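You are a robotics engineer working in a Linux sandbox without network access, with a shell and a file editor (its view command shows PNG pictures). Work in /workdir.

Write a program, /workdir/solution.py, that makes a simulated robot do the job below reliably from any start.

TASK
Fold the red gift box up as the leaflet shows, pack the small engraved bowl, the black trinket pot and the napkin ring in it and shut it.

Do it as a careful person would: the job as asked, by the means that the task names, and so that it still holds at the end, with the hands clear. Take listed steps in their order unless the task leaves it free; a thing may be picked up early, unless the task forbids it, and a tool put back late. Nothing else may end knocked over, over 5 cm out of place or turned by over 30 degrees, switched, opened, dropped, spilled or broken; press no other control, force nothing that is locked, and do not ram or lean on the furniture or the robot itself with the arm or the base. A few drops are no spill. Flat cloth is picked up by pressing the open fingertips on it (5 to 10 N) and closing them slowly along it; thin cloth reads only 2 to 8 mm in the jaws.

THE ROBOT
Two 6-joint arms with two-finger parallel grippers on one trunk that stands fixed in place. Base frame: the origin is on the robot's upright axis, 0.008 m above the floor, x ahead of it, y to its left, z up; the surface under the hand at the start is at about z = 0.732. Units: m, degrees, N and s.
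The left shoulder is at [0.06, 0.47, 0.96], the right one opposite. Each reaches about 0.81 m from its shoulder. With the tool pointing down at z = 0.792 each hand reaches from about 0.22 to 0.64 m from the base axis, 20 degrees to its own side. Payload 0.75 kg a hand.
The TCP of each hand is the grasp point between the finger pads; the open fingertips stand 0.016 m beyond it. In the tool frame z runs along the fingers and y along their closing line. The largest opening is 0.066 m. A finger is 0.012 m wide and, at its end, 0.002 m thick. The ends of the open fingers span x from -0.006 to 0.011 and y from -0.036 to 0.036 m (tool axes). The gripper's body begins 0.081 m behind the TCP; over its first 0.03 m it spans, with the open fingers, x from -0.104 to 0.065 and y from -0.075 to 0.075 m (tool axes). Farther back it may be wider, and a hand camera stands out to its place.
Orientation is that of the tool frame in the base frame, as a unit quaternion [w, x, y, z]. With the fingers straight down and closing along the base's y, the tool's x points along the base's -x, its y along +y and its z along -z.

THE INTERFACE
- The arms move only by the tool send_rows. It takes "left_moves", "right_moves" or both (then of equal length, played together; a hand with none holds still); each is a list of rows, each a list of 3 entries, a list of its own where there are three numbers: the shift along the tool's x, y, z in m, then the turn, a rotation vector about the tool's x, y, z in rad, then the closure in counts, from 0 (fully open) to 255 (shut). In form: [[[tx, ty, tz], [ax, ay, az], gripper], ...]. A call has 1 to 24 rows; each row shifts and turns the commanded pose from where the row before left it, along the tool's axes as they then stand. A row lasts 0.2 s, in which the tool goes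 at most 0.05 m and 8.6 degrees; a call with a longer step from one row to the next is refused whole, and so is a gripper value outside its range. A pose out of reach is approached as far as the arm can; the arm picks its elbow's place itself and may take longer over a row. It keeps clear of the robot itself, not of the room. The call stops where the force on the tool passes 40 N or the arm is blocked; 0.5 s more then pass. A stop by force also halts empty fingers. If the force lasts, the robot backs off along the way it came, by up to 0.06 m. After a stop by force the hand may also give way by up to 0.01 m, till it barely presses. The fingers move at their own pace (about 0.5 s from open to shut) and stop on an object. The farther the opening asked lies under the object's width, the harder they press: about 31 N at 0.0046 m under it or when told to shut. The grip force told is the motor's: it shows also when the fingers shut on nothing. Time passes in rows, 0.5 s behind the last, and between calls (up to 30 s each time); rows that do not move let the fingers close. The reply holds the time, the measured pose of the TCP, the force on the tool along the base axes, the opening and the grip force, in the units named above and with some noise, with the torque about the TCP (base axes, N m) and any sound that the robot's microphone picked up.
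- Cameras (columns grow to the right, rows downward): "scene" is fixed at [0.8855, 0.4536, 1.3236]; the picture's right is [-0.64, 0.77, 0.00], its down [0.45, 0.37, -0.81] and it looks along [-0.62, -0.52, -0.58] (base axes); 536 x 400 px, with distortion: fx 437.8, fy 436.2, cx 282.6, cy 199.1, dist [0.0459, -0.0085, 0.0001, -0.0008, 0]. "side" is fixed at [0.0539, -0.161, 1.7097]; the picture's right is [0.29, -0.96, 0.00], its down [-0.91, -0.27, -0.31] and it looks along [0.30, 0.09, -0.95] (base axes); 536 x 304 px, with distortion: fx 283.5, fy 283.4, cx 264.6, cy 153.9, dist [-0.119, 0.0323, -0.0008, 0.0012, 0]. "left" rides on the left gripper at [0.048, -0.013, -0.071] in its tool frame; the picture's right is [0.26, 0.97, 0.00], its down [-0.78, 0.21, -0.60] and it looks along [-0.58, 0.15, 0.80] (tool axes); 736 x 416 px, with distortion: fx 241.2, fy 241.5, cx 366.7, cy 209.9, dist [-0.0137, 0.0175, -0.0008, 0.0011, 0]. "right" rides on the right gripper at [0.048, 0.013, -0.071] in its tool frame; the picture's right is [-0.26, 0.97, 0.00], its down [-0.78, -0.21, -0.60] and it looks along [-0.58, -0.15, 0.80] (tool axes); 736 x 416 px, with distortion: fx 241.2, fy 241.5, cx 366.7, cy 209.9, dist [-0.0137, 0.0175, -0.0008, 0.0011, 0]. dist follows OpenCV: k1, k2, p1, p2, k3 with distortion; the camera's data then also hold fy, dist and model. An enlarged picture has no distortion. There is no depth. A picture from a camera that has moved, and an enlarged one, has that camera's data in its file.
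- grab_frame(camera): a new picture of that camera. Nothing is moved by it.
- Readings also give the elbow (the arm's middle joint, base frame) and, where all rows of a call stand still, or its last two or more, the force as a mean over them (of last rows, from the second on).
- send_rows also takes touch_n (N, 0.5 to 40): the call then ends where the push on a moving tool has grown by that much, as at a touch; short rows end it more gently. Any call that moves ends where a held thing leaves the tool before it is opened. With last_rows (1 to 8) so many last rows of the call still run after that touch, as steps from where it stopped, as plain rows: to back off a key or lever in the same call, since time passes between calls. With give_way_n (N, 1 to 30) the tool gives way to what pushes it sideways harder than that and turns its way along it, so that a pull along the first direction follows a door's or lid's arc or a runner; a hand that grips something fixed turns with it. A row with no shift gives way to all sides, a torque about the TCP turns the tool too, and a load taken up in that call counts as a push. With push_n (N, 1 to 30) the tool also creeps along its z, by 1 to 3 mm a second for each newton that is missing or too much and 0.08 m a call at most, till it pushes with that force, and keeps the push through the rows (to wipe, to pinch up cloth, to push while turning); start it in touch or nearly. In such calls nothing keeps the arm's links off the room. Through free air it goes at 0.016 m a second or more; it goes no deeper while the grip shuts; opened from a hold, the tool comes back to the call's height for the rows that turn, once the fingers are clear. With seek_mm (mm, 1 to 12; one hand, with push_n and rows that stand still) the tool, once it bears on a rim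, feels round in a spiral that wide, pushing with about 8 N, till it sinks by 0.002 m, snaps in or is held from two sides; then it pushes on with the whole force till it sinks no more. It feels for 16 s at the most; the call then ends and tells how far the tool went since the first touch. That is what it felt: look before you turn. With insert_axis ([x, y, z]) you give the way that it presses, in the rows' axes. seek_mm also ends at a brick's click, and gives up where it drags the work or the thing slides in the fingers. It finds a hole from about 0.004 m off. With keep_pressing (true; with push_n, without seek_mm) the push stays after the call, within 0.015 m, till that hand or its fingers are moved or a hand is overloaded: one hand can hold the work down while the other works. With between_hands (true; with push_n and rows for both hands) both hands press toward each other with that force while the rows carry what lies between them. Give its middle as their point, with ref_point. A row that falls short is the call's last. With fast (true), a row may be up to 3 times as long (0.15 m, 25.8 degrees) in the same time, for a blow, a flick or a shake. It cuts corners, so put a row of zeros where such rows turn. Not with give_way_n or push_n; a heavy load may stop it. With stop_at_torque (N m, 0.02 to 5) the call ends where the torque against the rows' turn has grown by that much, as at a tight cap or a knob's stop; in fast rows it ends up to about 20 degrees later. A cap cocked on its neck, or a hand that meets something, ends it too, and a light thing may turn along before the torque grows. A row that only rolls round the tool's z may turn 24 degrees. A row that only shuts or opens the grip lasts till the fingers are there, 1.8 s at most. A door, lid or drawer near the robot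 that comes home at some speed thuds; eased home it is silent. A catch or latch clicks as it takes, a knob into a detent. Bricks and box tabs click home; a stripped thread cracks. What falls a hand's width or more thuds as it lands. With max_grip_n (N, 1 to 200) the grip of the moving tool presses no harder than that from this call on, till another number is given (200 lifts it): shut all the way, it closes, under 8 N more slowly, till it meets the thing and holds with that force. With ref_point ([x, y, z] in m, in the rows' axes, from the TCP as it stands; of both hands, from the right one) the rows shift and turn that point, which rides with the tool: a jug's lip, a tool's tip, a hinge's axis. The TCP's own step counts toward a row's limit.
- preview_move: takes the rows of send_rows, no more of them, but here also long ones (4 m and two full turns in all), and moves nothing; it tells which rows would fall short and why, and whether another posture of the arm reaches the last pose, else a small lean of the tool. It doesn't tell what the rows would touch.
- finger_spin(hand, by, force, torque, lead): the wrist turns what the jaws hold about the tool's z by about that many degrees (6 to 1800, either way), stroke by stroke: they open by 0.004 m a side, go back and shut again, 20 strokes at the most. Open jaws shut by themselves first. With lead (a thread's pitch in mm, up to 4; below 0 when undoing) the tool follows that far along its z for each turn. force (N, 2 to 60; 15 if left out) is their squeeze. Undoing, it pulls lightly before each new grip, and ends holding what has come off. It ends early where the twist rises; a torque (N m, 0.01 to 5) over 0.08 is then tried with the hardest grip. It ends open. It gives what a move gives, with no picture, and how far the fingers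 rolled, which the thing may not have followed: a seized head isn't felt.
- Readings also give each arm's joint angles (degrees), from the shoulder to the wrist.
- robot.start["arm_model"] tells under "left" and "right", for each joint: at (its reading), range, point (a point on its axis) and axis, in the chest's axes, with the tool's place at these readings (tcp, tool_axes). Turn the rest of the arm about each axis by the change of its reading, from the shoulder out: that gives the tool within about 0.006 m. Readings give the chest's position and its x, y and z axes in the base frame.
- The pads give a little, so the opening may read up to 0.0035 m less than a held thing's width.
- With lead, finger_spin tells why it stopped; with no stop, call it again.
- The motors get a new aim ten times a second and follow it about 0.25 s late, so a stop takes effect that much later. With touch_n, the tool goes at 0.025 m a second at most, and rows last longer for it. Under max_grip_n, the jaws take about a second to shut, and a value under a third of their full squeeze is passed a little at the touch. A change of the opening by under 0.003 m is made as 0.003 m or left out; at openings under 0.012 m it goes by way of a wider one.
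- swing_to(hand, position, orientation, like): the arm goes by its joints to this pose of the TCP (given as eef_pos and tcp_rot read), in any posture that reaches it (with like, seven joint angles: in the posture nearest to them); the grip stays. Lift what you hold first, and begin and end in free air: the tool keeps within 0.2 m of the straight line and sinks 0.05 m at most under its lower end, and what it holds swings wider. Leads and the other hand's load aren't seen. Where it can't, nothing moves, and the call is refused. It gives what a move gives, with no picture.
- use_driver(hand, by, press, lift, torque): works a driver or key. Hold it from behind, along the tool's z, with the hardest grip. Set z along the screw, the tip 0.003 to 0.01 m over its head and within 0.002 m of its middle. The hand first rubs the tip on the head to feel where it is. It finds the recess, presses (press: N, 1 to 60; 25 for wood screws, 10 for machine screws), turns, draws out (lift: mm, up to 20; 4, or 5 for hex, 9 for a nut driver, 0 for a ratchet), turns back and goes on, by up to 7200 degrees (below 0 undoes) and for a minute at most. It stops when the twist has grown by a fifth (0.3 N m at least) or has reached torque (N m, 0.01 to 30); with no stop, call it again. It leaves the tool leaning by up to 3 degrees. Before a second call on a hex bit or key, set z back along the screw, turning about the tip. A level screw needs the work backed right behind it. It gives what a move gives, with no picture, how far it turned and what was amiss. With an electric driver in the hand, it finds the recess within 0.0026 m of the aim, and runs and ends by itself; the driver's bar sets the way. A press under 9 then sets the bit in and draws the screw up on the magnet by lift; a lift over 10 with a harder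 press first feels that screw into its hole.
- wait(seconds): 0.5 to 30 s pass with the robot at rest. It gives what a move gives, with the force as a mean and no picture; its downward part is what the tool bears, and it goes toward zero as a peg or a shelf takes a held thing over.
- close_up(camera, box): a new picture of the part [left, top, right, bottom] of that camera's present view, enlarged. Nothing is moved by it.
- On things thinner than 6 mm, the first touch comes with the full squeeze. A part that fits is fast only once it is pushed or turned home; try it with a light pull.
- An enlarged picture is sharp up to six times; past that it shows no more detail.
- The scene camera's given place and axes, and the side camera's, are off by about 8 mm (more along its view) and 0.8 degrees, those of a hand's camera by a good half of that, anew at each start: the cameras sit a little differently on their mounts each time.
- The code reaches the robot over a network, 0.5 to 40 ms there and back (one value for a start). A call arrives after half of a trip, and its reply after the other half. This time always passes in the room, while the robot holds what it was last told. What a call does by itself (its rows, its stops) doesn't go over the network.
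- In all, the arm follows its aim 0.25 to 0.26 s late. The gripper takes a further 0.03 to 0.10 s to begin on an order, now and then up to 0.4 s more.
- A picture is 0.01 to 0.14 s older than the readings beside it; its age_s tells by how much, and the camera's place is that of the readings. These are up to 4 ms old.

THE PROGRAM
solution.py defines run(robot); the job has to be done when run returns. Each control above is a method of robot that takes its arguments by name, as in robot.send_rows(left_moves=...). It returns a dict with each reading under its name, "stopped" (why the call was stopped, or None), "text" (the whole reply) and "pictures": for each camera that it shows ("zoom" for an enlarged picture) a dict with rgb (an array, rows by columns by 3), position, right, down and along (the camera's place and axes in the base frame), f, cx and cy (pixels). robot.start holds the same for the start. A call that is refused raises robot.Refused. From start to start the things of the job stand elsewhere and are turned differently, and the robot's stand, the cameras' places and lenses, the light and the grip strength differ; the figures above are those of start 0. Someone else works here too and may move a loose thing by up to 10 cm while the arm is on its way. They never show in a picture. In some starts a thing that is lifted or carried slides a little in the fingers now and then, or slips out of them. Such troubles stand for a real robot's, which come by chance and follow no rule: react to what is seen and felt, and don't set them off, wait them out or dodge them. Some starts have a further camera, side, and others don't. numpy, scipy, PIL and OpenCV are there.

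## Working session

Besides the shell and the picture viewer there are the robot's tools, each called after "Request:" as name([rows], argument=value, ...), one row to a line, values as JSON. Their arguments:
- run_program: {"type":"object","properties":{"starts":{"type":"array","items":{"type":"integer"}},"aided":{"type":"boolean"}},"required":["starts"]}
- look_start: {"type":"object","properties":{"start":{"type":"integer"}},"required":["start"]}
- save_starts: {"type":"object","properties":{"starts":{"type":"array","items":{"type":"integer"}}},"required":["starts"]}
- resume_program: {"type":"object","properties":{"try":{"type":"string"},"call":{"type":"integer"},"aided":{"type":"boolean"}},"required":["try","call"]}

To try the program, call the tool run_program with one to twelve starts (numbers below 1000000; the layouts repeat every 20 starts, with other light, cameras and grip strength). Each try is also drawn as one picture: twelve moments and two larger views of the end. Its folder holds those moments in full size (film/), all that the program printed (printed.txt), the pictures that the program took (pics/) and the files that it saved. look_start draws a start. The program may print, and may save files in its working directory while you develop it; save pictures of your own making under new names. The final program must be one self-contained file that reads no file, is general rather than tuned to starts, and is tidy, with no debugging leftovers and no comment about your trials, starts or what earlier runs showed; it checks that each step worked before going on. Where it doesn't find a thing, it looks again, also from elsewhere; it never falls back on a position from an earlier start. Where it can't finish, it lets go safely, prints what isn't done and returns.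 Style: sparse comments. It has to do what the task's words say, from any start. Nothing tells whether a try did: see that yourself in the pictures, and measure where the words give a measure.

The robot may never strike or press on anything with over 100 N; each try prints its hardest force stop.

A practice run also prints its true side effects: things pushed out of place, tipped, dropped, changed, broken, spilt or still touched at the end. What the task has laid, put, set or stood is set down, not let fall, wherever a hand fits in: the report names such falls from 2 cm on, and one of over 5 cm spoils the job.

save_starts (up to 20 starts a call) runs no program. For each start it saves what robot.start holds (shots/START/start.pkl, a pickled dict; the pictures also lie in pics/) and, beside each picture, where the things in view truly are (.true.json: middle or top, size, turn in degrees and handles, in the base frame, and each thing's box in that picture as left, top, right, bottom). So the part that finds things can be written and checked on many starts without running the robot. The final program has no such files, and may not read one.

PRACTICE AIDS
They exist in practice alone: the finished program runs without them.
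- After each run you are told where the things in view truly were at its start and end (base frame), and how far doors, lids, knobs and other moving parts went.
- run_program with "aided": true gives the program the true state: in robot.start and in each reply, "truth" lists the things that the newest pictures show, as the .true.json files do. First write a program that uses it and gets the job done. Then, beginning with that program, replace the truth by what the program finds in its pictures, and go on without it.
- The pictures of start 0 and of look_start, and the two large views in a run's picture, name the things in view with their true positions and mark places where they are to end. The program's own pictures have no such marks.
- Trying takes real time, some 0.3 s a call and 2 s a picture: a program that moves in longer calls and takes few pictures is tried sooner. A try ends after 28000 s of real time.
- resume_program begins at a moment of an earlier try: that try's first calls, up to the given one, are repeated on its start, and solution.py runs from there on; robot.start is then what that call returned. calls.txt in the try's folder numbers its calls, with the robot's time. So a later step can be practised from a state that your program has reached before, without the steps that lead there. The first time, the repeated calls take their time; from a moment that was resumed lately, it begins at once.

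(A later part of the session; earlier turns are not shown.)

View /tmp/a.png

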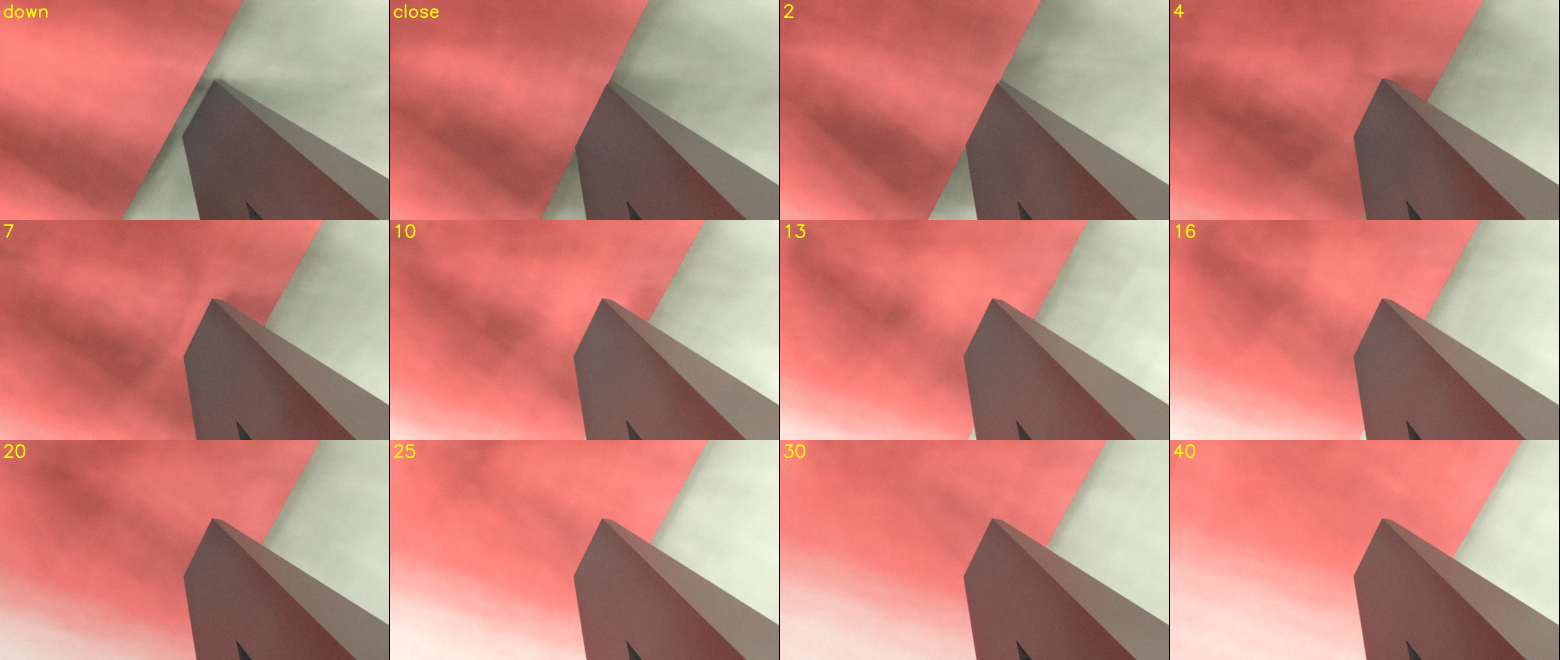

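```bash
cd /workdir && ls && wc -l src/*.py && cat src/a_geom.py src/b_model.py src/c_vision.py
```

```text
build.py
pics
runs
shots
solution.py
src
start0
tools
  101 src/a_geom.py
   86 src/b_model.py
   42 src/c_vision.py
  152 src/d_arm.py
   82 src/dev.py
   49 src/e0.py
   62 src/e1.py
   19 src/e2.py
  188 src/e_track.py
   20 src/x.py
  801 total
import math

import cv2
import numpy as np
from scipy.spatial.transform import Rotation

HANDS = ("left", "right")
X, Y, Z = np.eye(3)


def unit(v):
    v = np.asarray(v, float)
    return v / np.linalg.norm(v)


def rot(w):
    return cv2.Rodrigues(np.asarray(w, float))[0]


def rotvec(R):
    return Rotation.from_matrix(R).as_rotvec()


def turn(axis, degrees):
    return rot(np.asarray(axis, float) * math.radians(degrees))


def pose(R=None, p=(0, 0, 0)):
    T = np.eye(4)
    if R is not None:
        T[:3, :3] = R
    T[:3, 3] = p
    return T


def inv(T):
    return pose(T[:3, :3].T, -T[:3, :3].T @ T[:3, 3])


def apply(T, points):
    return np.asarray(points, float) @ T[:3, :3].T + T[:3, 3]


def twist(x):
    return pose(rot(x[3:6]), x[:3])


def about(point, axis, degrees):
    R = turn(axis, degrees)
    return pose(R, point - R @ point)


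def between(A, B, s):
    R = A[:3, :3] @ rot(s * rotvec(A[:3, :3].T @ B[:3, :3]))
    return pose(R, A[:3, 3] + s * (B[:3, 3] - A[:3, 3]))


def gap(A, B):
    """Distance (m) and angle (degrees) between two poses."""
    return (np.linalg.norm(A[:3, 3] - B[:3, 3]),
            math.degrees(np.linalg.norm(rotvec(A[:3, :3].T @ B[:3, :3]))))


class Chain:
    """Kinematics of one arm in the base frame; angles in degrees."""

    def __init__(self, model, chest):
        real = [i for i, a in enumerate(model["axis"]) if np.linalg.norm(a) > 0.5]
        self.real = real
        self.at = np.array(model["at"], float)[real]
        self.range = np.array(model["range"], float)[real]
        self.point = np.array(model["point"], float)[real] + chest
        self.axis = np.array([unit(model["axis"][i]) for i in real])
        U, _, V = np.linalg.svd(np.array(model["tool_axes"], float).T)
        self.tool = pose(U @ V, np.array(model["tcp"]) + chest)

    def links(self, q):
        T, points, axes = np.eye(4), [], []
        for p, a, d in zip(self.point, self.axis, q - self.at):
            points.append(T[:3, :3] @ p + T[:3, 3])
            axes.append(T[:3, :3] @ a)
            T = T @ about(p, a, d)
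        return T @ self.tool, np.array(points), np.array(axes)

    def fk(self, q):
        return self.links(q)[0]

    def jacobian(self, q):
        T, points, axes = self.links(q)
        return T, np.vstack([np.cross(axes, T[:3, 3] - points).T, axes.T])

    def ik(self, goal, q):
        q = np.array(q, float)
        for _ in range(40):
            T, J = self.jacobian(q)
            e = np.r_[goal[:3, 3] - T[:3, 3], rotvec(goal[:3, :3] @ T[:3, :3].T)]
            if np.abs(e).max() < 2e-5:
                return q, True
            step = np.degrees(np.linalg.solve(J.T @ J + 1e-5 * np.eye(6), J.T @ e))
            q = np.clip(q + step * min(1.0, 20 / np.abs(step).max()), *self.range.T)
        return q, False
from a_geom import *  # BUILD-DROP


# The blank in its own frame: x toward the far side wall, y toward the lid, z up, origin mid-floor.
CARD = 0.0032
HALF_X, HALF_Y, WALL = 0.0965, 0.0865, 0.0532


def mirrored(half):
    return half + [(-x, y) for x, y in reversed(half)]


def blank_panels():
    """name: (parent, hinge point, hinge axis, outline); outlines in mm."""
    panels = {
        "floor": (None, (0, 0), X, mirrored([(96.5, -86.5), (96.5, 86.5)])),
        "front": ("floor", (0, -86.5), -X, mirrored([(96.5, -86.5), (98, -93), (98, -139.7)])),
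        "top": ("front", (0, -139.7), -X, mirrored([(93.4, -139.7), (93.2, -146.3)])),
        "inner": ("top", (0, -146.3), -X, mirrored(
            [(93.2, -146.3), (90.3, -195.8), (70.7, -195.8), (68.2, -198.7), (37.9, -198.7), (35, -195.8)])),
        "back": ("floor", (0, 86.5), X, mirrored([(97, 86.5), (97, 139.7)])),
        "lid": ("back", (0, 139.7), X, mirrored(
            [(93.7, 139.7), (93.7, 145.3), (92, 145.3), (92, 296), (93.7, 296), (93.7, 303.2)])),
        "tuck": ("lid", (0, 303.2), X, mirrored([(88, 303.2), (76.3, 347.6)])),
    }
    for tag, s in (("far", 1), ("near", -1)):
        def flip(points, t=1):
            return [(s * x, t * y) for x, y in points]
        ear = [(100, 83.2), (100, 142.2), (137.3, 142.2), (147.6, 122.4), (147.6, 83.2)]
        wing = [(92, 145.3), (101.6, 146.7), (110.2, 152.2), (120, 162.8), (129, 176.4), (138, 194.5),
                (138, 277.7), (93.7, 296), (92, 296)]
        side = [(96.5, -83.2), (149.7, -83.2), (149.7, 83.2), (96.5, 83.2)]
        panels[tag + "_side"] = ("floor", (s * 96.5, 0), -s * Y, flip(side))
        panels[tag + "_front_ear"] = (tag + "_side", (0, -83.2), -X, flip(ear, -1))
        panels[tag + "_back_ear"] = (tag + "_side", (0, 83.2), X, flip(ear))
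        panels[tag + "_wing"] = ("lid", (s * 92, 0), -s * Y, flip(wing))
    return {k: (parent, np.array([*hinge, 0.0]) / 1000, axis, np.array(outline, float) / 1000)
            for k, (parent, hinge, axis, outline) in panels.items()}


PANELS = blank_panels()
NAMES = list(PANELS)
FOLDS = NAMES[1:]
SLOTS = [np.array([(s * 35, -82.5), (s * 71.6, -82.5), (s * 71.6, -77.5), (s * 35, -77.5)]) / 1000 for s in (1, -1)]


def inside(polygon, points):
    x, y = points[:, :1], points[:, 1:2]
    (x0, y0), (x1, y1) = polygon.T, np.roll(polygon, -1, 0).T
    crosses = ((y0 > y) != (y1 > y)) & (x < x0 + (y - y0) * (x1 - x0) / (y1 - y0 + 1e-12))
    return crosses.sum(1) % 2 == 1


def cut_samples(step=0.004):
    """Points along the cut edges of the flat blank: panel number, point, outward normal."""
    owner, points, normals = [], [], []
    rings = [(i, PANELS[k][3], 1) for i, k in enumerate(NAMES)] + [(0, s, -1) for s in SLOTS]
    for i, ring, sense in rings:
        for a, b in zip(ring, np.roll(ring, -1, 0)):
            count = int(np.linalg.norm(b - a) / step)
            if count < 2:
                continue
            p = a + (b - a) * ((np.arange(count) + 0.5) / count)[:, None]
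            n = unit([b[1] - a[1], a[0] - b[0]])
            if inside(ring, p[:1] + 1e-4 * n)[0] == (sense > 0):
                n = -n
            joined = np.zeros(count, bool)
            for j, k in enumerate(NAMES):
                if j != i:
                    joined |= inside(PANELS[k][3], p + 5e-4 * n)
            for q in p[~joined]:
                owner.append(i)
                points.append([*q, 0.0])
                normals.append([*n, 0.0])
    return np.array(owner), np.array(points), np.array(normals)


CUT_OWNER, CUT_POINT, CUT_NORMAL = cut_samples()


def panel_poses(frame, angles):
    poses = {"floor": frame}
    for k in FOLDS:
        parent, hinge, axis, _ = PANELS[k]
        poses[k] = poses[parent] @ about(hinge, axis, angles.get(k, 0.0))
    return poses
from b_model import *  # BUILD-DROP


class View:
    """One picture with its lens and the camera pose that was read with it."""

    def __init__(self, picture):
        self.rgb = picture["rgb"]
        self.height, self.width = self.rgb.shape[:2]
        self.f = np.array([picture["f"], picture.get("fy", picture["f"])])
        self.centre = np.array([picture["cx"], picture["cy"]])
        self.dist = np.array(picture.get("dist", np.zeros(5)), float)
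        U, _, V = np.linalg.svd(np.array([picture["right"], picture["down"], picture["along"]]).T)
        self.read = pose(U @ V, picture["position"])
        self.smooth = cv2.GaussianBlur(self.rgb.astype(np.float32), (0, 0), 0.8)
        r, g, b = np.moveaxis(self.smooth, 2, 0)
        self.redness = r - np.maximum(g, b)

    def pixels(self, points):
        """Pixels of points given in the camera's frame."""
        p = points[:, :2] / np.maximum(points[:, 2:], 1e-3)
        x, y = p.T
        r2 = np.minimum(x * x + y * y, 4.0)
        k1, k2, p1, p2, k3 = self.dist
        radial = 1 + r2 * (k1 + r2 * (k2 + r2 * k3))
        bent = np.c_[x * radial + 2 * p1 * x * y + p2 * (r2 + 2 * x * x),
                     y * radial + p1 * (r2 + 2 * y * y) + 2 * p2 * x * y]
        return bent * self.f + self.centre

    def rays(self, pixels):
        K = np.array([[self.f[0], 0, self.centre[0]], [0, self.f[1], self.centre[1]], [0, 0, 1]])
        p = cv2.undistortPoints(np.asarray(pixels, np.float64).reshape(-1, 1, 2), K, self.dist)[:, 0]
        return np.c_[p, np.ones(len(p))]

    def within(self, pixels, margin=2):
        x, y = pixels[..., 0], pixels[..., 1]
        return (x > margin) & (y > margin) & (x < self.width - 1 - margin) & (y < self.height - 1 - margin)


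def sample(image, pixels):
    pixels = pixels.astype(np.float32)
    return cv2.remap(image, pixels[..., 0], pixels[..., 1], cv2.INTER_LINEAR, borderMode=cv2.BORDER_REPLICATE)
```

```bash
cd /workdir && cat src/d_arm.py src/dev.py src/x.py
```

```text
from c_vision import *  # BUILD-DROP


TIP = np.array([0.0025, 0.0, 0.016])
OPEN = 0.066
# Per joint: stiffness (N m per degree), friction's play (degrees), and play and sag per N m of weight borne.
STIFFNESS = np.array([3.0, 4.2, 3.5, 0.6, 0.8, 0.5])
PLAY = np.array([0.165, 0.46, 0.39, 0.17, 0.21, 0.22])
LOADED_PLAY = np.array([0, 0.1, 0, 0, 0, 0])
SAG = np.array([0, 0.21, 0.08, 0.5, 0.3, 0])


class Failed(Exception):
    pass


def tool(tip, along, jaw, offset=0.0):
    """Tool pose with the fingers along `along`, closing along `jaw`, and the tip point `offset` up the jaw at `tip`."""
    z = unit(along)
    y = unit(jaw - z * (np.asarray(jaw) @ z))
    R = np.c_[np.cross(y, z), y, z]
    return pose(R, np.asarray(tip) - R @ (TIP + offset * Y))


def read_pose(reply, hand):
    w, x, y, z = reply[hand + "_tcp_rot"]
    return pose(Rotation.from_quat([x, y, z, w]).as_matrix(), reply[hand + "_eef_pos"])


class Arm:
    """One arm: the motors' readings, their calibration and the pose last commanded."""

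    def __init__(self, start, hand):
        self.hand = hand
        self.chain = Chain(start["arm_model"][hand], np.array(start["chest position"]))
        self.shoulder = self.chain.point[1]
        self.offsets = np.zeros(6)
        self.nominal_mount = inv(self.chain.tool) @ View(start["pictures"][hand]).read
        self.mount = self.nominal_mount.copy()
        self.update(start)
        self.command = read_pose(start, hand)
        self.aim = self.q.copy()
        self.lead = np.zeros(6)
        self.opening = OPEN
        self.press = np.zeros(3)
        self.trim = np.zeros(6)

    def update(self, reply):
        joints = np.array(reply[self.hand + "_joint angles"], float)[self.chain.real]
        self.q = self.chain.ik(read_pose(reply, self.hand), joints)[0]
        self.width = reply[self.hand + "_width"]
        self.force = np.array(reply[self.hand + "_force"])

    @property
    def pose(self):
        return self.chain.fk(self.q + self.offsets)

    @property
    def goal(self):
        return self.chain.fk(self.aim + self.offsets)

    def joints(self, T, seed=None):
        q, ok = self.chain.ik(T, (self.aim if seed is None else seed) + self.offsets)
        return q - self.offsets, ok and q[2] > 17

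    def lead_to(self, T, force):
        """The command that brings the tool to T, each joint led through its friction, and presses with `force`."""
        q, ok = self.joints(T)
        if not ok:
            raise Failed(f"the {self.hand} arm can't reach {np.round(T[:3, 3], 3)}")
        self.lead = np.clip(self.lead + (q - self.aim) / 0.08, -1, 1)
        self.aim = q
        T, points, axes = self.chain.links(q)
        elbow, wrist = points[2], points[4]
        masses = [(1, 0.8, 0.7 * elbow + 0.3 * points[1]), (2, 0.32, 0.65 * elbow + 0.35 * wrist),
                  (3, 0.41, 0.15 * elbow + 0.85 * wrist), (4, 0.12, wrist + 0.045 * T[:3, 2]),
                  (5, 0.6, apply(T, [-0.012, 0, -0.1]))]
        weight = sum(9.81 * mass * (np.cross(Z, place - points) * axes).sum(1) * (np.arange(6) <= link)
                     for link, mass, place in masses)
        give = (np.cross(apply(T, TIP) - points, force) * axes).sum(1) / STIFFNESS
        return self.chain.fk(q + self.lead * (PLAY + LOADED_PLAY * np.abs(weight)) - SAG * weight + give + self.trim)


class Step:
    """A waypoint of one hand; what is left out stays as it was."""

    def __init__(self, T=None, opening=None, force=None, speed=0.025):
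        self.T, self.opening, self.force, self.speed = T, opening, force, speed


class Mover:
    def __init__(self, robot):
        self.robot = robot
        self.arms = {hand: Arm(robot.start, hand) for hand in HANDS}
        self.left, self.right = self.arms.values()

    def took(self, reply):
        self.reply = reply
        for arm in self.arms.values():
            arm.update(reply)
        return reply

    def swing(self, arm, T):
        q, _ = arm.joints(T, arm.q)
        command = arm.chain.fk(q)
        x, y, z, w = Rotation.from_matrix(command[:3, :3]).as_quat()
        like = np.zeros(7)
        like[arm.chain.real] = q
        self.took(self.robot.swing_to(hand=arm.hand, position=command[:3, 3].tolist(), orientation=[w, x, y, z],
                                      like=like.tolist()))
        arm.command, arm.aim, arm.lead, arm.press = command, arm.q.copy(), np.zeros(6), np.zeros(3)

    def play(self, plans, **options):
        """Run the hands through their lists of steps, side by side."""
        rows = {arm: [] for arm in plans}
        for i in range(max(map(len, plans.values()))):
            legs = {}
            for arm, steps in plans.items():
                step = steps[i] if i < len(steps) else Step()
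                start = arm.goal
                legs[arm] = (start, start if step.T is None else step.T, arm.opening,
                             arm.opening if step.opening is None else step.opening, arm.press,
                             arm.press if step.force is None else np.asarray(step.force, float), step.speed)
            count = max(max(1, math.ceil(gap(a, b)[0] / speed), math.ceil(gap(a, b)[1] / min(7, 500 * speed)))
                        for a, b, *_, speed in legs.values())
            for s in np.arange(1, count + 1) / count:
                commands = {}
                for arm, (a, b, open0, open1, press0, press1, _) in legs.items():
                    arm.opening, arm.press = open0 + s * (open1 - open0), press0 + s * (press1 - press0)
                    commands[arm] = arm.lead_to(between(a, b, s), arm.press)
                parts = max(math.ceil(max(gap(arm.command, c)[0] / 0.049, gap(arm.command, c)[1] / 8.4, 1e-9))
                            for arm, c in commands.items())
                for arm, c in commands.items():
                    for k in range(parts):
                        there = between(arm.command, c, 1 / (parts - k))
                        row = inv(arm.command) @ there
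                        rows[arm].append([row[:3, 3].tolist(), rotvec(row[:3, :3]).tolist(),
                                          int(round(255 * (1 - arm.opening / OPEN)))])
                        arm.command = there
        for i in range(0, len(next(iter(rows.values()))), 24):
            reply = self.took(self.robot.send_rows(**{arm.hand + "_moves": r[i:i + 24] for arm, r in rows.items()},
                                                   **options))
            if reply["stopped"] or "out of reach" in reply["text"]:
                raise Failed(reply["stopped"] or reply["text"])

    def go(self, arm, *steps, **options):
        self.play({arm: [s if isinstance(s, Step) else Step(s) for s in steps]}, **options)

    def shot(self, camera, box=None):
        reply = self.robot.close_up(camera=camera, box=box) if box else self.robot.grab_frame(camera=camera)
        self.last_picture = reply
        return Shot(next(iter(reply["pictures"].values())), camera, self.arms.get(camera))
from e_track import *  # BUILD-DROP
import pickle
np.set_printoptions(precision=1, suppress=True, linewidth=200)
DOWN=np.diag([-1.,1,-1])
SHORT={'front wall':'F','wall top':'T','inner wall':'I','back wall':'B','lid':'L','lid flap':'K','left side':'nS','right side':'fS','left front ear':'nFE','right front ear':'fFE','left back ear':'nBE','right back ear':'fBE','left lid wing':'nW','right lid wing':'fW'}
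def tdict(truth): return {x['name'].replace('red gift box','').strip():x for x in truth}
def trueframe(truth):
    T=tdict(truth)
    return pose(turn(Z,T['']['yaw']),T['']['centre'])
def tstr(truth,all=False):
    T=tdict(truth or [])
    s=' '.join(f"{SHORT[k]}={x['now']:.0f}" for k,x in T.items() if k in SHORT and (all or abs(x['now'])>0.5))
    if '' in T: s+=f" box{[round(c*1000) for c in T['']['centre']]} y{T['']['yaw']:.0f} t{T['']['tilt']}"
    return s
class Dev(Mover):
    n=0
    def say(s,tag,*arms):
        out=''
        for a in arms:
            P=inv(s.frame)@a.pose; G=inv(s.frame)@a.goal
            out+=f" {a.hand[0]} tip{(apply(P,TIP+getattr(a,'side',0)*a.width/2*Y)*1000)} err{(apply(P,TIP)-apply(G,TIP))*1000} F{a.force} w{a.width*1000:.1f}"
        print(tag,out.replace('  ',' '),'|',tstr(s.reply.get('truth')),flush=True)
    def snap(s,tag,p=(0,0,0),size=0.3,cam='scene'):
        if cam in HANDS: sh=s.shot(cam)
        else:
            v=View(s.robot.start['pictures'][cam]) if not hasattr(s,'views') else s.views[cam]
            c=apply(inv(v.read),apply(s.frame,[p])); px=v.pixels(c)[0]; w=size/c[0,2]*v.f[0]/2; h=w*v.height/v.width
            x0=min(max(0,px[0]-w),v.width-2*w); y0=min(max(0,px[1]-h),v.height-2*h)
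            sh=s.shot(cam,[int(x0),int(y0),int(x0+2*w),int(y0+2*h)])
        im=sh.view.rgb[...,::-1].copy(); cv2.putText(im,str(tag),(5,22),0,.7,(0,255,255),2)
        cv2.imwrite(f's{s.n:03d}.jpg',im); s.n+=1
        return sh
    def B(s,T): return s.frame@T
    def calib(s):
        s.frame=trueframe(s.robot.start['truth']); c=s.frame[:3,3]; shots=[]
        for h,a in s.arms.items(): a.seen_mount=fit_fingers(View(s.robot.start['pictures'][h]),a); a.mount=a.nominal_mount@twist(a.seen_mount[0])
        for a,sg in((s.left,1),(s.right,-1)): s.swing(a,pose(turn(Z,-45*sg)@DOWN,[0.3,0.3*sg,0.98]))
        for a,sg in((s.right,-1),(s.left,1)):
            for yaw,lean,dy,hz in ((-90,20,.16,.2),(-30,15,.06,.2),(20,15,.1,.16),(-140,15,.08,.15),(-70,35,.1,.12),(-60,0,.15,.16)):
                p=c+[-0.02,sg*dy,hz]; d=unit((p-a.shoulder)*[1,1,0])
                for extra in range(0,60,5):
                    T=pose(turn(np.cross(d,Z),lean+extra)@turn(Z,yaw*sg)@DOWN,p)
                    q,ok=a.joints(T)
                    if ok and q[2]>30: break
                s.go(a,Step(T,speed=.04),Step(),Step()); shots.append(s.shot(a.hand))
            s.go(a,Step(pose(turn(Z,-45*sg)@DOWN,[0.3,0.3*sg,0.95]),speed=.04))
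        s.frame,err=calibrate(shots,s.arms,s.frame,{})
        print('cal',np.round(err*10),s.frame[:3,3]*1000,s.left.offsets,s.right.offsets)
        print('mounts',[((inv(a.nominal_mount)@a.mount)[:3,3]*1000,a.seen_mount[0][:3]*1000) for a in s.arms.values()])
    def resync(s,*arms):
        for a in arms:
            a.command=read_pose(s.reply,a.hand); a.aim=a.q.copy(); a.lead=np.zeros(6); a.press=np.zeros(3)
    def home(s,*arms):
        for a in arms or (s.left,s.right):
            sg=1 if a is s.left else -1
            s.swing(a,pose(turn(Z,-45*sg)@DOWN,[0.3,0.3*sg,0.98]))
def mm(*p): return np.array(p,float)/1000
def lean(dx,dy):
    "direction of the fingers when the hand leans toward +x by dx and toward +y by dy degrees"
    return -unit([math.tan(math.radians(dx)),math.tan(math.radians(dy)),1])
def low(T,off):
    "shift so that the lowest corner of the tip takes the place of its middle"
    T=T.copy(); T[:3,3]+=T[:3,0]*0.005*np.sign(T[2,0])*min(1,abs(T[2,0])*10); return T
def lowest(s,a):
    P=inv(s.frame)@a.pose; w=a.width/2
    return apply(P,[[x,y,.016] for x in(.0075,-.0025) for y in(w,-w)])[:,2].min()
def land(s,a,z0,extra=0.003):
    "lower the goal until the tip stays put near height z0"
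    hs=[lowest(s,a)]; still=0
    for i in range(20):
        s.go(a,Step(pose(None,-Z*(0.0015 if hs[-1]<z0+.004 else hs[-1]-z0-.002))@a.goal)); hs.append(lowest(s,a))
        still=still+.0015 if hs[-2]-hs[-1]<.0003 and hs[-1]<z0+.002 else 0
        if still>=extra-1e-9: break
    print('land',np.array(hs)*1000,a.force)
def retrue(s):
    "follow the box by the truth"
    if not hasattr(s,'gauge'): s.gauge=inv(trueframe(s.robot.start['truth']))@s.frame
    if '' in tdict(s.reply['truth']): s.frame=trueframe(s.reply['truth'])@s.gauge
def tipsnap(s,a,tag,side=1,half=62):
    px=View(s.robot.start['pictures'][a.hand]).pixels(apply(inv(a.mount),[[.0025,side*a.width/2,.016]]))[0]; h=half*416/736
    sh=s.shot(a.hand,[int(px[0]-half),int(px[1]-h),int(px[0]+half),int(px[1]+h)]); im=np.clip(255*(sh.view.rgb[...,::-1]/255.)**.7,0,255).astype('uint8').copy()
    cv2.putText(im,str(tag),(5,32),0,1.1,(0,255,255),2); cv2.imwrite(f's{s.n:03d}.jpg',im); s.n+=1
def run(robot):
    s=Dev(robot); s.calib(); L,R=s.left,s.right; L.side=1; retrue(s)
    H=lambda z:s.B(low(tool(mm(-55,0,z),lean(-10,-25),-X),0))
    s.go(R,Step(H(80),opening=0),H(10)); land(s,R,.0016,.0015); s.go(R,Step(force=[3,0,-20]),Step()); s.say('hold',R); retrue(s)
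    def F(r,th,dz=0,w=OPEN):
        p=mm(96.5+r*math.cos(math.radians(th)),40,r*math.sin(math.radians(th))-1.+dz)
        return s.B(tool(p,lean(10,0),X,w/2))
    s.go(L,Step(F(58,0,40),opening=OPEN),F(58,0,10)); land(s,L,-.0012); tipsnap(s,L,'down')
    w=.044
    s.go(L,Step(opening=w),Step()); s.say('close',L,R); tipsnap(s,L,'close')
    for th in (2,4,7,10,13,16,20,25,30,40):
        retrue(s)
        s.go(L,Step(F(45,th*53/45,w=w),speed=.003)); s.say(th,L); tipsnap(s,L,th)
    s.go(L,F(65,40,w=w),F(70,8,w=w)); s.say('free',L,R); s.snap('free',cam='left'); retrue(s)
    if 'fS' not in tstr(s.reply['truth']): return
    s.go(L,F(50,6,w=w),F(42,15,w=w),F(42,30,w=w))
    for top in (50,70,90,110,130,150,170):
        s.go(L,*[Step(F(42,th,w=w),speed=.008) for th in range(40,top+1,10)],Step()); print(top,tstr(s.reply['truth']))
        s.go(L,*[Step(F(42,th,w=w),speed=.008) for th in range(top,30,-10)],Step(F(45,15,w=w),speed=.008)); print('back',tstr(s.reply['truth']))
    s.took(robot.wait(seconds=30)); s.say('wait',L)
```

```bash
cd /workdir && cat src/e_track.py; cat build.py; ls tools; ls runs | tail -30
```

```text
from d_arm import *  # BUILD-DROP


ANCESTRY = np.zeros((len(NAMES), len(FOLDS)))
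for _i, _k in enumerate(NAMES):
    while _k != "floor":
        ANCESTRY[_i, FOLDS.index(_k)] = 1
        _k = PANELS[_k][0]


def first_hit(poses, origin, points):
    """For the ray to each point, where it first meets the card (1 at the point itself, inf if nowhere)."""
    nearest = np.full(len(points), np.inf)
    for k, T in poses.items():
        o, d = apply(inv(T), origin), (points - origin) @ T[:3, :3]
        s = (math.copysign(CARD / 2, o[2]) - o[2]) / (d[:, 2] + 1e-12)
        flat = o[:2] + s[:, None] * d[:, :2]
        hit = (s > 0) & inside(PANELS[k][3], flat)
        if k == "floor":
            hit &= ~(inside(SLOTS[0], flat) | inside(SLOTS[1], flat))
        nearest[hit] = np.minimum(nearest[hit], s[hit])
    return nearest


class Shot:
    def __init__(self, picture, camera, arm=None):
        self.view, self.camera, self.arm = View(picture), camera, arm
        if arm:
            self.q = arm.chain.ik(self.view.read @ inv(arm.nominal_mount), arm.q)[0]
        view = self.view
        dull = (view.redness < 0.35 * view.smooth[..., 0]) & (view.smooth.max(2) < 90) | (view.smooth.max(2) < 60)
        dark = cv2.morphologyEx(dull.astype(np.uint8), cv2.MORPH_OPEN, np.ones((9, 9), np.uint8))
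        self.hidden = cv2.dilate(dark, np.ones((5, 5), np.uint8)).astype(np.float32)


def find_edges(shot, cam, poses, reach):
    """Match the visible cut edges with red borders in the picture, up to `reach` pixels off."""
    view, eye = shot.view, cam[:3, 3]
    T = np.array([poses[k] for k in NAMES])[CUT_OWNER]
    mid = np.einsum("nij,nj->ni", T[:, :3, :3], CUT_POINT) + T[:, :3, 3]
    out = np.einsum("nij,nj->ni", T[:, :3, :3], CUT_NORMAL)
    facing = ((eye - mid) * T[:, :3, 2]).sum(1) / np.linalg.norm(eye - mid, axis=1)
    local = CUT_POINT + np.outer(np.sign(facing) * CARD / 2, Z)
    P = mid + T[:, :3, 2] * local[:, 2:]
    to_cam = inv(cam)
    seen = apply(to_cam, P)
    px = view.pixels(seen)
    ok = view.within(px) & (seen[:, 2] > 0.03) & (np.abs(facing) > 0.1)
    owner, local, P, out, px, T, depth = (a[ok] for a in (CUT_OWNER, local, P, out, px, T, seen[:, 2]))
    if len(P) == 0:
        return owner, local, px, px, 0
    tangent = view.pixels(apply(to_cam, P + 1e-4 * np.cross(T[:, :3, 2], out))) - px
    n = np.c_[tangent[:, 1], -tangent[:, 0]] / (np.linalg.norm(tangent, axis=1)[:, None] + 1e-12)
    outward = ((view.pixels(apply(to_cam, P + 1e-4 * out)) - px) * n).sum(1) / 1e-4
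    n *= np.sign(outward)[:, None]
    per_pixel = out / np.maximum(np.abs(outward), 1.0)[:, None]
    ok = first_hit(poses, eye, P - 0.5 * per_pixel) > 1 - 0.002 / depth
    clear = np.isinf(first_hit(poses, eye, P + max(2.0, 0.5 * reach) * per_pixel))
    ray = (eye - P) / np.linalg.norm(eye - P, axis=1)[:, None]
    rim = CARD * (ray * out).sum(1) * view.f[0] / depth > 1.5
    ok &= clear | (rim & (reach <= 6))
    ok &= sample(shot.hidden, px[None])[0] < 0.5
    owner, local, px, n = owner[ok], local[ok], px[ok], n[ok]
    if len(px) == 0:
        return owner, local, px, n, 0
    s = np.arange(-reach - 1, reach + 1.01, 0.5)
    line = px[:, None] + n[:, None] * s[None, :, None]
    profile = sample(view.redness, line)
    drop = profile[:, :-4] - profile[:, 4:]
    drop[(sample(shot.hidden, line)[:, 2:-2] > 0.1) | ~view.within(line)[:, 2:-2]] = 0
    best = np.argmax(drop * (1 - 0.3 * (s[2:-2] / reach) ** 2), 1)
    i, k = np.arange(len(best)), np.clip(best, 1, drop.shape[1] - 2)
    a, b, c = drop[i, k - 1], drop[i, k], drop[i, k + 1]
    found = (b > 14) & (k == best) & (np.minimum(a, c) > 0)
    shift = s[2:-2][k] + 0.5 * np.clip(0.5 * (a - c) / (a - 2 * b + c - 1e-6), -1, 1)
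    return owner[found], local[found], (px + n * shift[:, None])[found], n[found], len(px)


def edge_residuals(view, cam, poses, match):
    """Pixel distances of the matches, their points, and the gradient with respect to each point."""
    owner, local, target, n = match[:4]
    T = np.array([poses[k] for k in NAMES])[owner]
    P = np.einsum("nij,nj->ni", T[:, :3, :3], local) + T[:, :3, 3]
    to_cam = inv(cam)
    r = ((view.pixels(apply(to_cam, P)) - target) * n).sum(1)
    g = np.array([((view.pixels(apply(to_cam, P + 1e-5 * e)) - target) * n).sum(1) - r for e in np.eye(3)]).T / 1e-5
    return r, P, g


def by_motion(P, g, T):
    """Change of the residuals as their points move by a twist in the frame T."""
    return np.c_[g @ T[:3, :3], np.cross(P - T[:3, 3], g) @ T[:3, :3]]


def by_turns(P, g, points, axes):
    return np.einsum("nji,ni->nj", np.cross(axes[None], P[:, None] - points[None]), g) * math.pi / 180


def robust(r, floor=0.5):
    scale = max(floor, 1.5 * np.median(np.abs(r)))
    return 1 / (scale * (1 + (r / (1.5 * scale)) ** 2)) ** 2


def fit_fingers(view, arm):
    """The camera's place on the hand, from the outline of the open fingers: a twist and its information matrix."""
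    lines = [((7.5, 1.85, 16), (0.2, 0.445, -1), (1, 0.5, 0.4), 3, 30), ((7.5, 0, 16), (-1, 0, 0), (0, -1, 1), 2, 8),
             ((-2.5, 0, 16), (-0.34, 0.1, -1), (-1, -1, 0.2), 3, 30)]
    rows = np.array([[(np.array(p) + t * np.array(d)) / 1000 + arm.width / 2 * Y, d, out]
                     for p, d, out, a, b in lines for t in np.linspace(a, b, 10)])
    P, along, out = np.moveaxis(np.vstack([rows, rows * [1, -1, 1]]), 1, 0)
    x, prior = np.zeros(6), np.eye(6) / 0.005 ** 2
    for reach in (35, 25, 15, 8, 4, 3):
        cam = arm.nominal_mount @ twist(x)
        px, ahead, beside, *moved = (view.pixels(apply(inv(cam), P + 1e-5 * d)) for d in (0, along, out, X, Y, Z))
        n = (ahead - px)[:, ::-1] * [1, -1]
        n *= (np.sign(((beside - px) * n).sum(1)) / np.linalg.norm(n, axis=1))[:, None]
        s = np.arange(-reach - 1, reach + 1.01, 0.25)
        profile = sample(view.smooth[..., 0], px[:, None] + n[:, None] * s[None, :, None])
        rise = profile[:, 8:] - profile[:, :-8]
        best = (rise / (profile[:, :-8] + 20) if reach > 6 else rise).argmax(1)
        ok = rise[np.arange(len(best)), best] > 12
        r = -s[4:-4][best][ok]
        J = -by_motion(P, np.array([((m - px) * n).sum(1) for m in moved]).T / 1e-5, cam)[ok]
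        step = np.zeros(6)
        for _ in range(8):
            w = robust(r + J @ step, 0.3)
            H = J.T @ (J * w[:, None]) + prior
            step = -np.linalg.solve(H, J.T @ (w * r) + prior @ x)
        x += step
    return x, np.linalg.inv(np.linalg.inv(H) * 4 + np.diag([2e-4] * 3 + [5e-4] * 3) ** 2)


def calibrate(shots, arms, frame, fixed, reaches=(40, 30, 20, 12, 8, 5, 3, 3, 2)):
    """Fit the flat blank's place, the joints' offsets and the cameras' mounts to all the shots at once."""
    spread = [0.05, 0.05, 0.03, 1e-4, 1e-4, 0.3]
    first = {}
    for name in [*HANDS, *fixed]:
        first[name] = len(spread)
        spread += [0.02] * 6 + [0.7, 0.6, 0.7, 2.5, 2.0, 2.0] if name in HANDS else [0.01] * 3 + [0.012] * 3
    spread = np.array(spread)
    x = np.zeros(len(spread))
    for hand, arm in arms.items():
        mount = inv(arm.nominal_mount) @ arm.mount
        x[first[hand]:first[hand] + 12] = np.r_[mount[:3, 3], rotvec(mount[:3, :3]), arm.offsets]
    for name, T in fixed.items():
        x[first[name]:first[name] + 6] = np.r_[T[:3, 3], rotvec(T[:3, :3])]
    slack = np.diag(1 / np.array([3e-4] * 3 + [1e-3] * 3) ** 2)

    def camera(shot):
        i = first[shot.camera]
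        if not shot.arm:
            return shot.view.read @ twist(x[i:i + 6]), None, None
        T, points, axes = shot.arm.chain.links(shot.q + x[i + 6:i + 12])
        return T @ shot.arm.nominal_mount @ twist(x[i:i + 6]), points, axes

    for reach in reaches:
        poses = panel_poses(frame @ twist(x[:6]), {})
        matches = [find_edges(shot, camera(shot)[0], poses, reach) for shot in shots]
        for _ in range(3):
            poses = panel_poses(frame @ twist(x[:6]), {})
            H, b, errors = np.diag(1 / spread ** 2), x / spread ** 2, []
            for hand, arm in arms.items():
                own, (mount, sure) = slice(first[hand], first[hand] + 6), arm.seen_mount
                H[own, own] += sure
                b[own] += sure @ (x[own] - mount)
            for shot, match in zip(shots, matches):
                if len(match[0]) < 20:
                    errors.append(np.inf)
                    continue
                cam, points, axes = camera(shot)
                r, P, g = edge_residuals(shot.view, cam, poses, match)
                i, J = first[shot.camera], np.zeros((len(r), len(x)))
                J[:, :6] = by_motion(P, g, poses["floor"])
                J[:, i:i + 6] = own = -by_motion(P, g, cam)
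                if shot.arm:
                    J[:, i + 6:i + 12] = -by_turns(P, g, points, axes)
                w = robust(r) / 3
                link = J.T @ (own * w[:, None]) @ np.linalg.inv(own.T @ (own * w[:, None]) + slack)
                H += J.T @ (J * w[:, None]) - link @ own.T @ (J * w[:, None])
                b += J.T @ (w * r) - link @ own.T @ (w * r)
                errors.append(np.median(np.abs(r)))
            x -= np.linalg.solve(H, b)
    for hand, arm in arms.items():
        i = first[hand]
        arm.mount, arm.offsets = arm.nominal_mount @ twist(x[i:i + 6]), x[i + 6:i + 12].copy()
    for name in fixed:
        fixed[name] = twist(x[first[name]:first[name] + 6])
    return frame @ twist(x[:6]), np.array(errors)
import sys,re
out=[]
for f in sys.argv[1:]:
    t=open(f'/workdir/src/{f}.py').read()
    t=''.join(l for l in t.splitlines(True) if 'BUILD-DROP' not in l).strip('\n')
    out.append(t)
open('/workdir/solution.py','w').write('\n\n\n'.join(out)+'\n')
compile(open('/workdir/solution.py').read(),'s','exec')
cal1.py
cal2.py
cal3.py
flatfit.py
lag.py
lag2.py
lay.py
mont.py
plot.py
top.py
002_start6
003_start6
004_start6
006_start12
007_start12
008_start12
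009_start12
010_start12
011_start12
012_start12
013_start12
014_start12
015_start12
016_start12
017_start12
018_start12
019_start12
020_start12
021_start6
022_start6
023_start6
```

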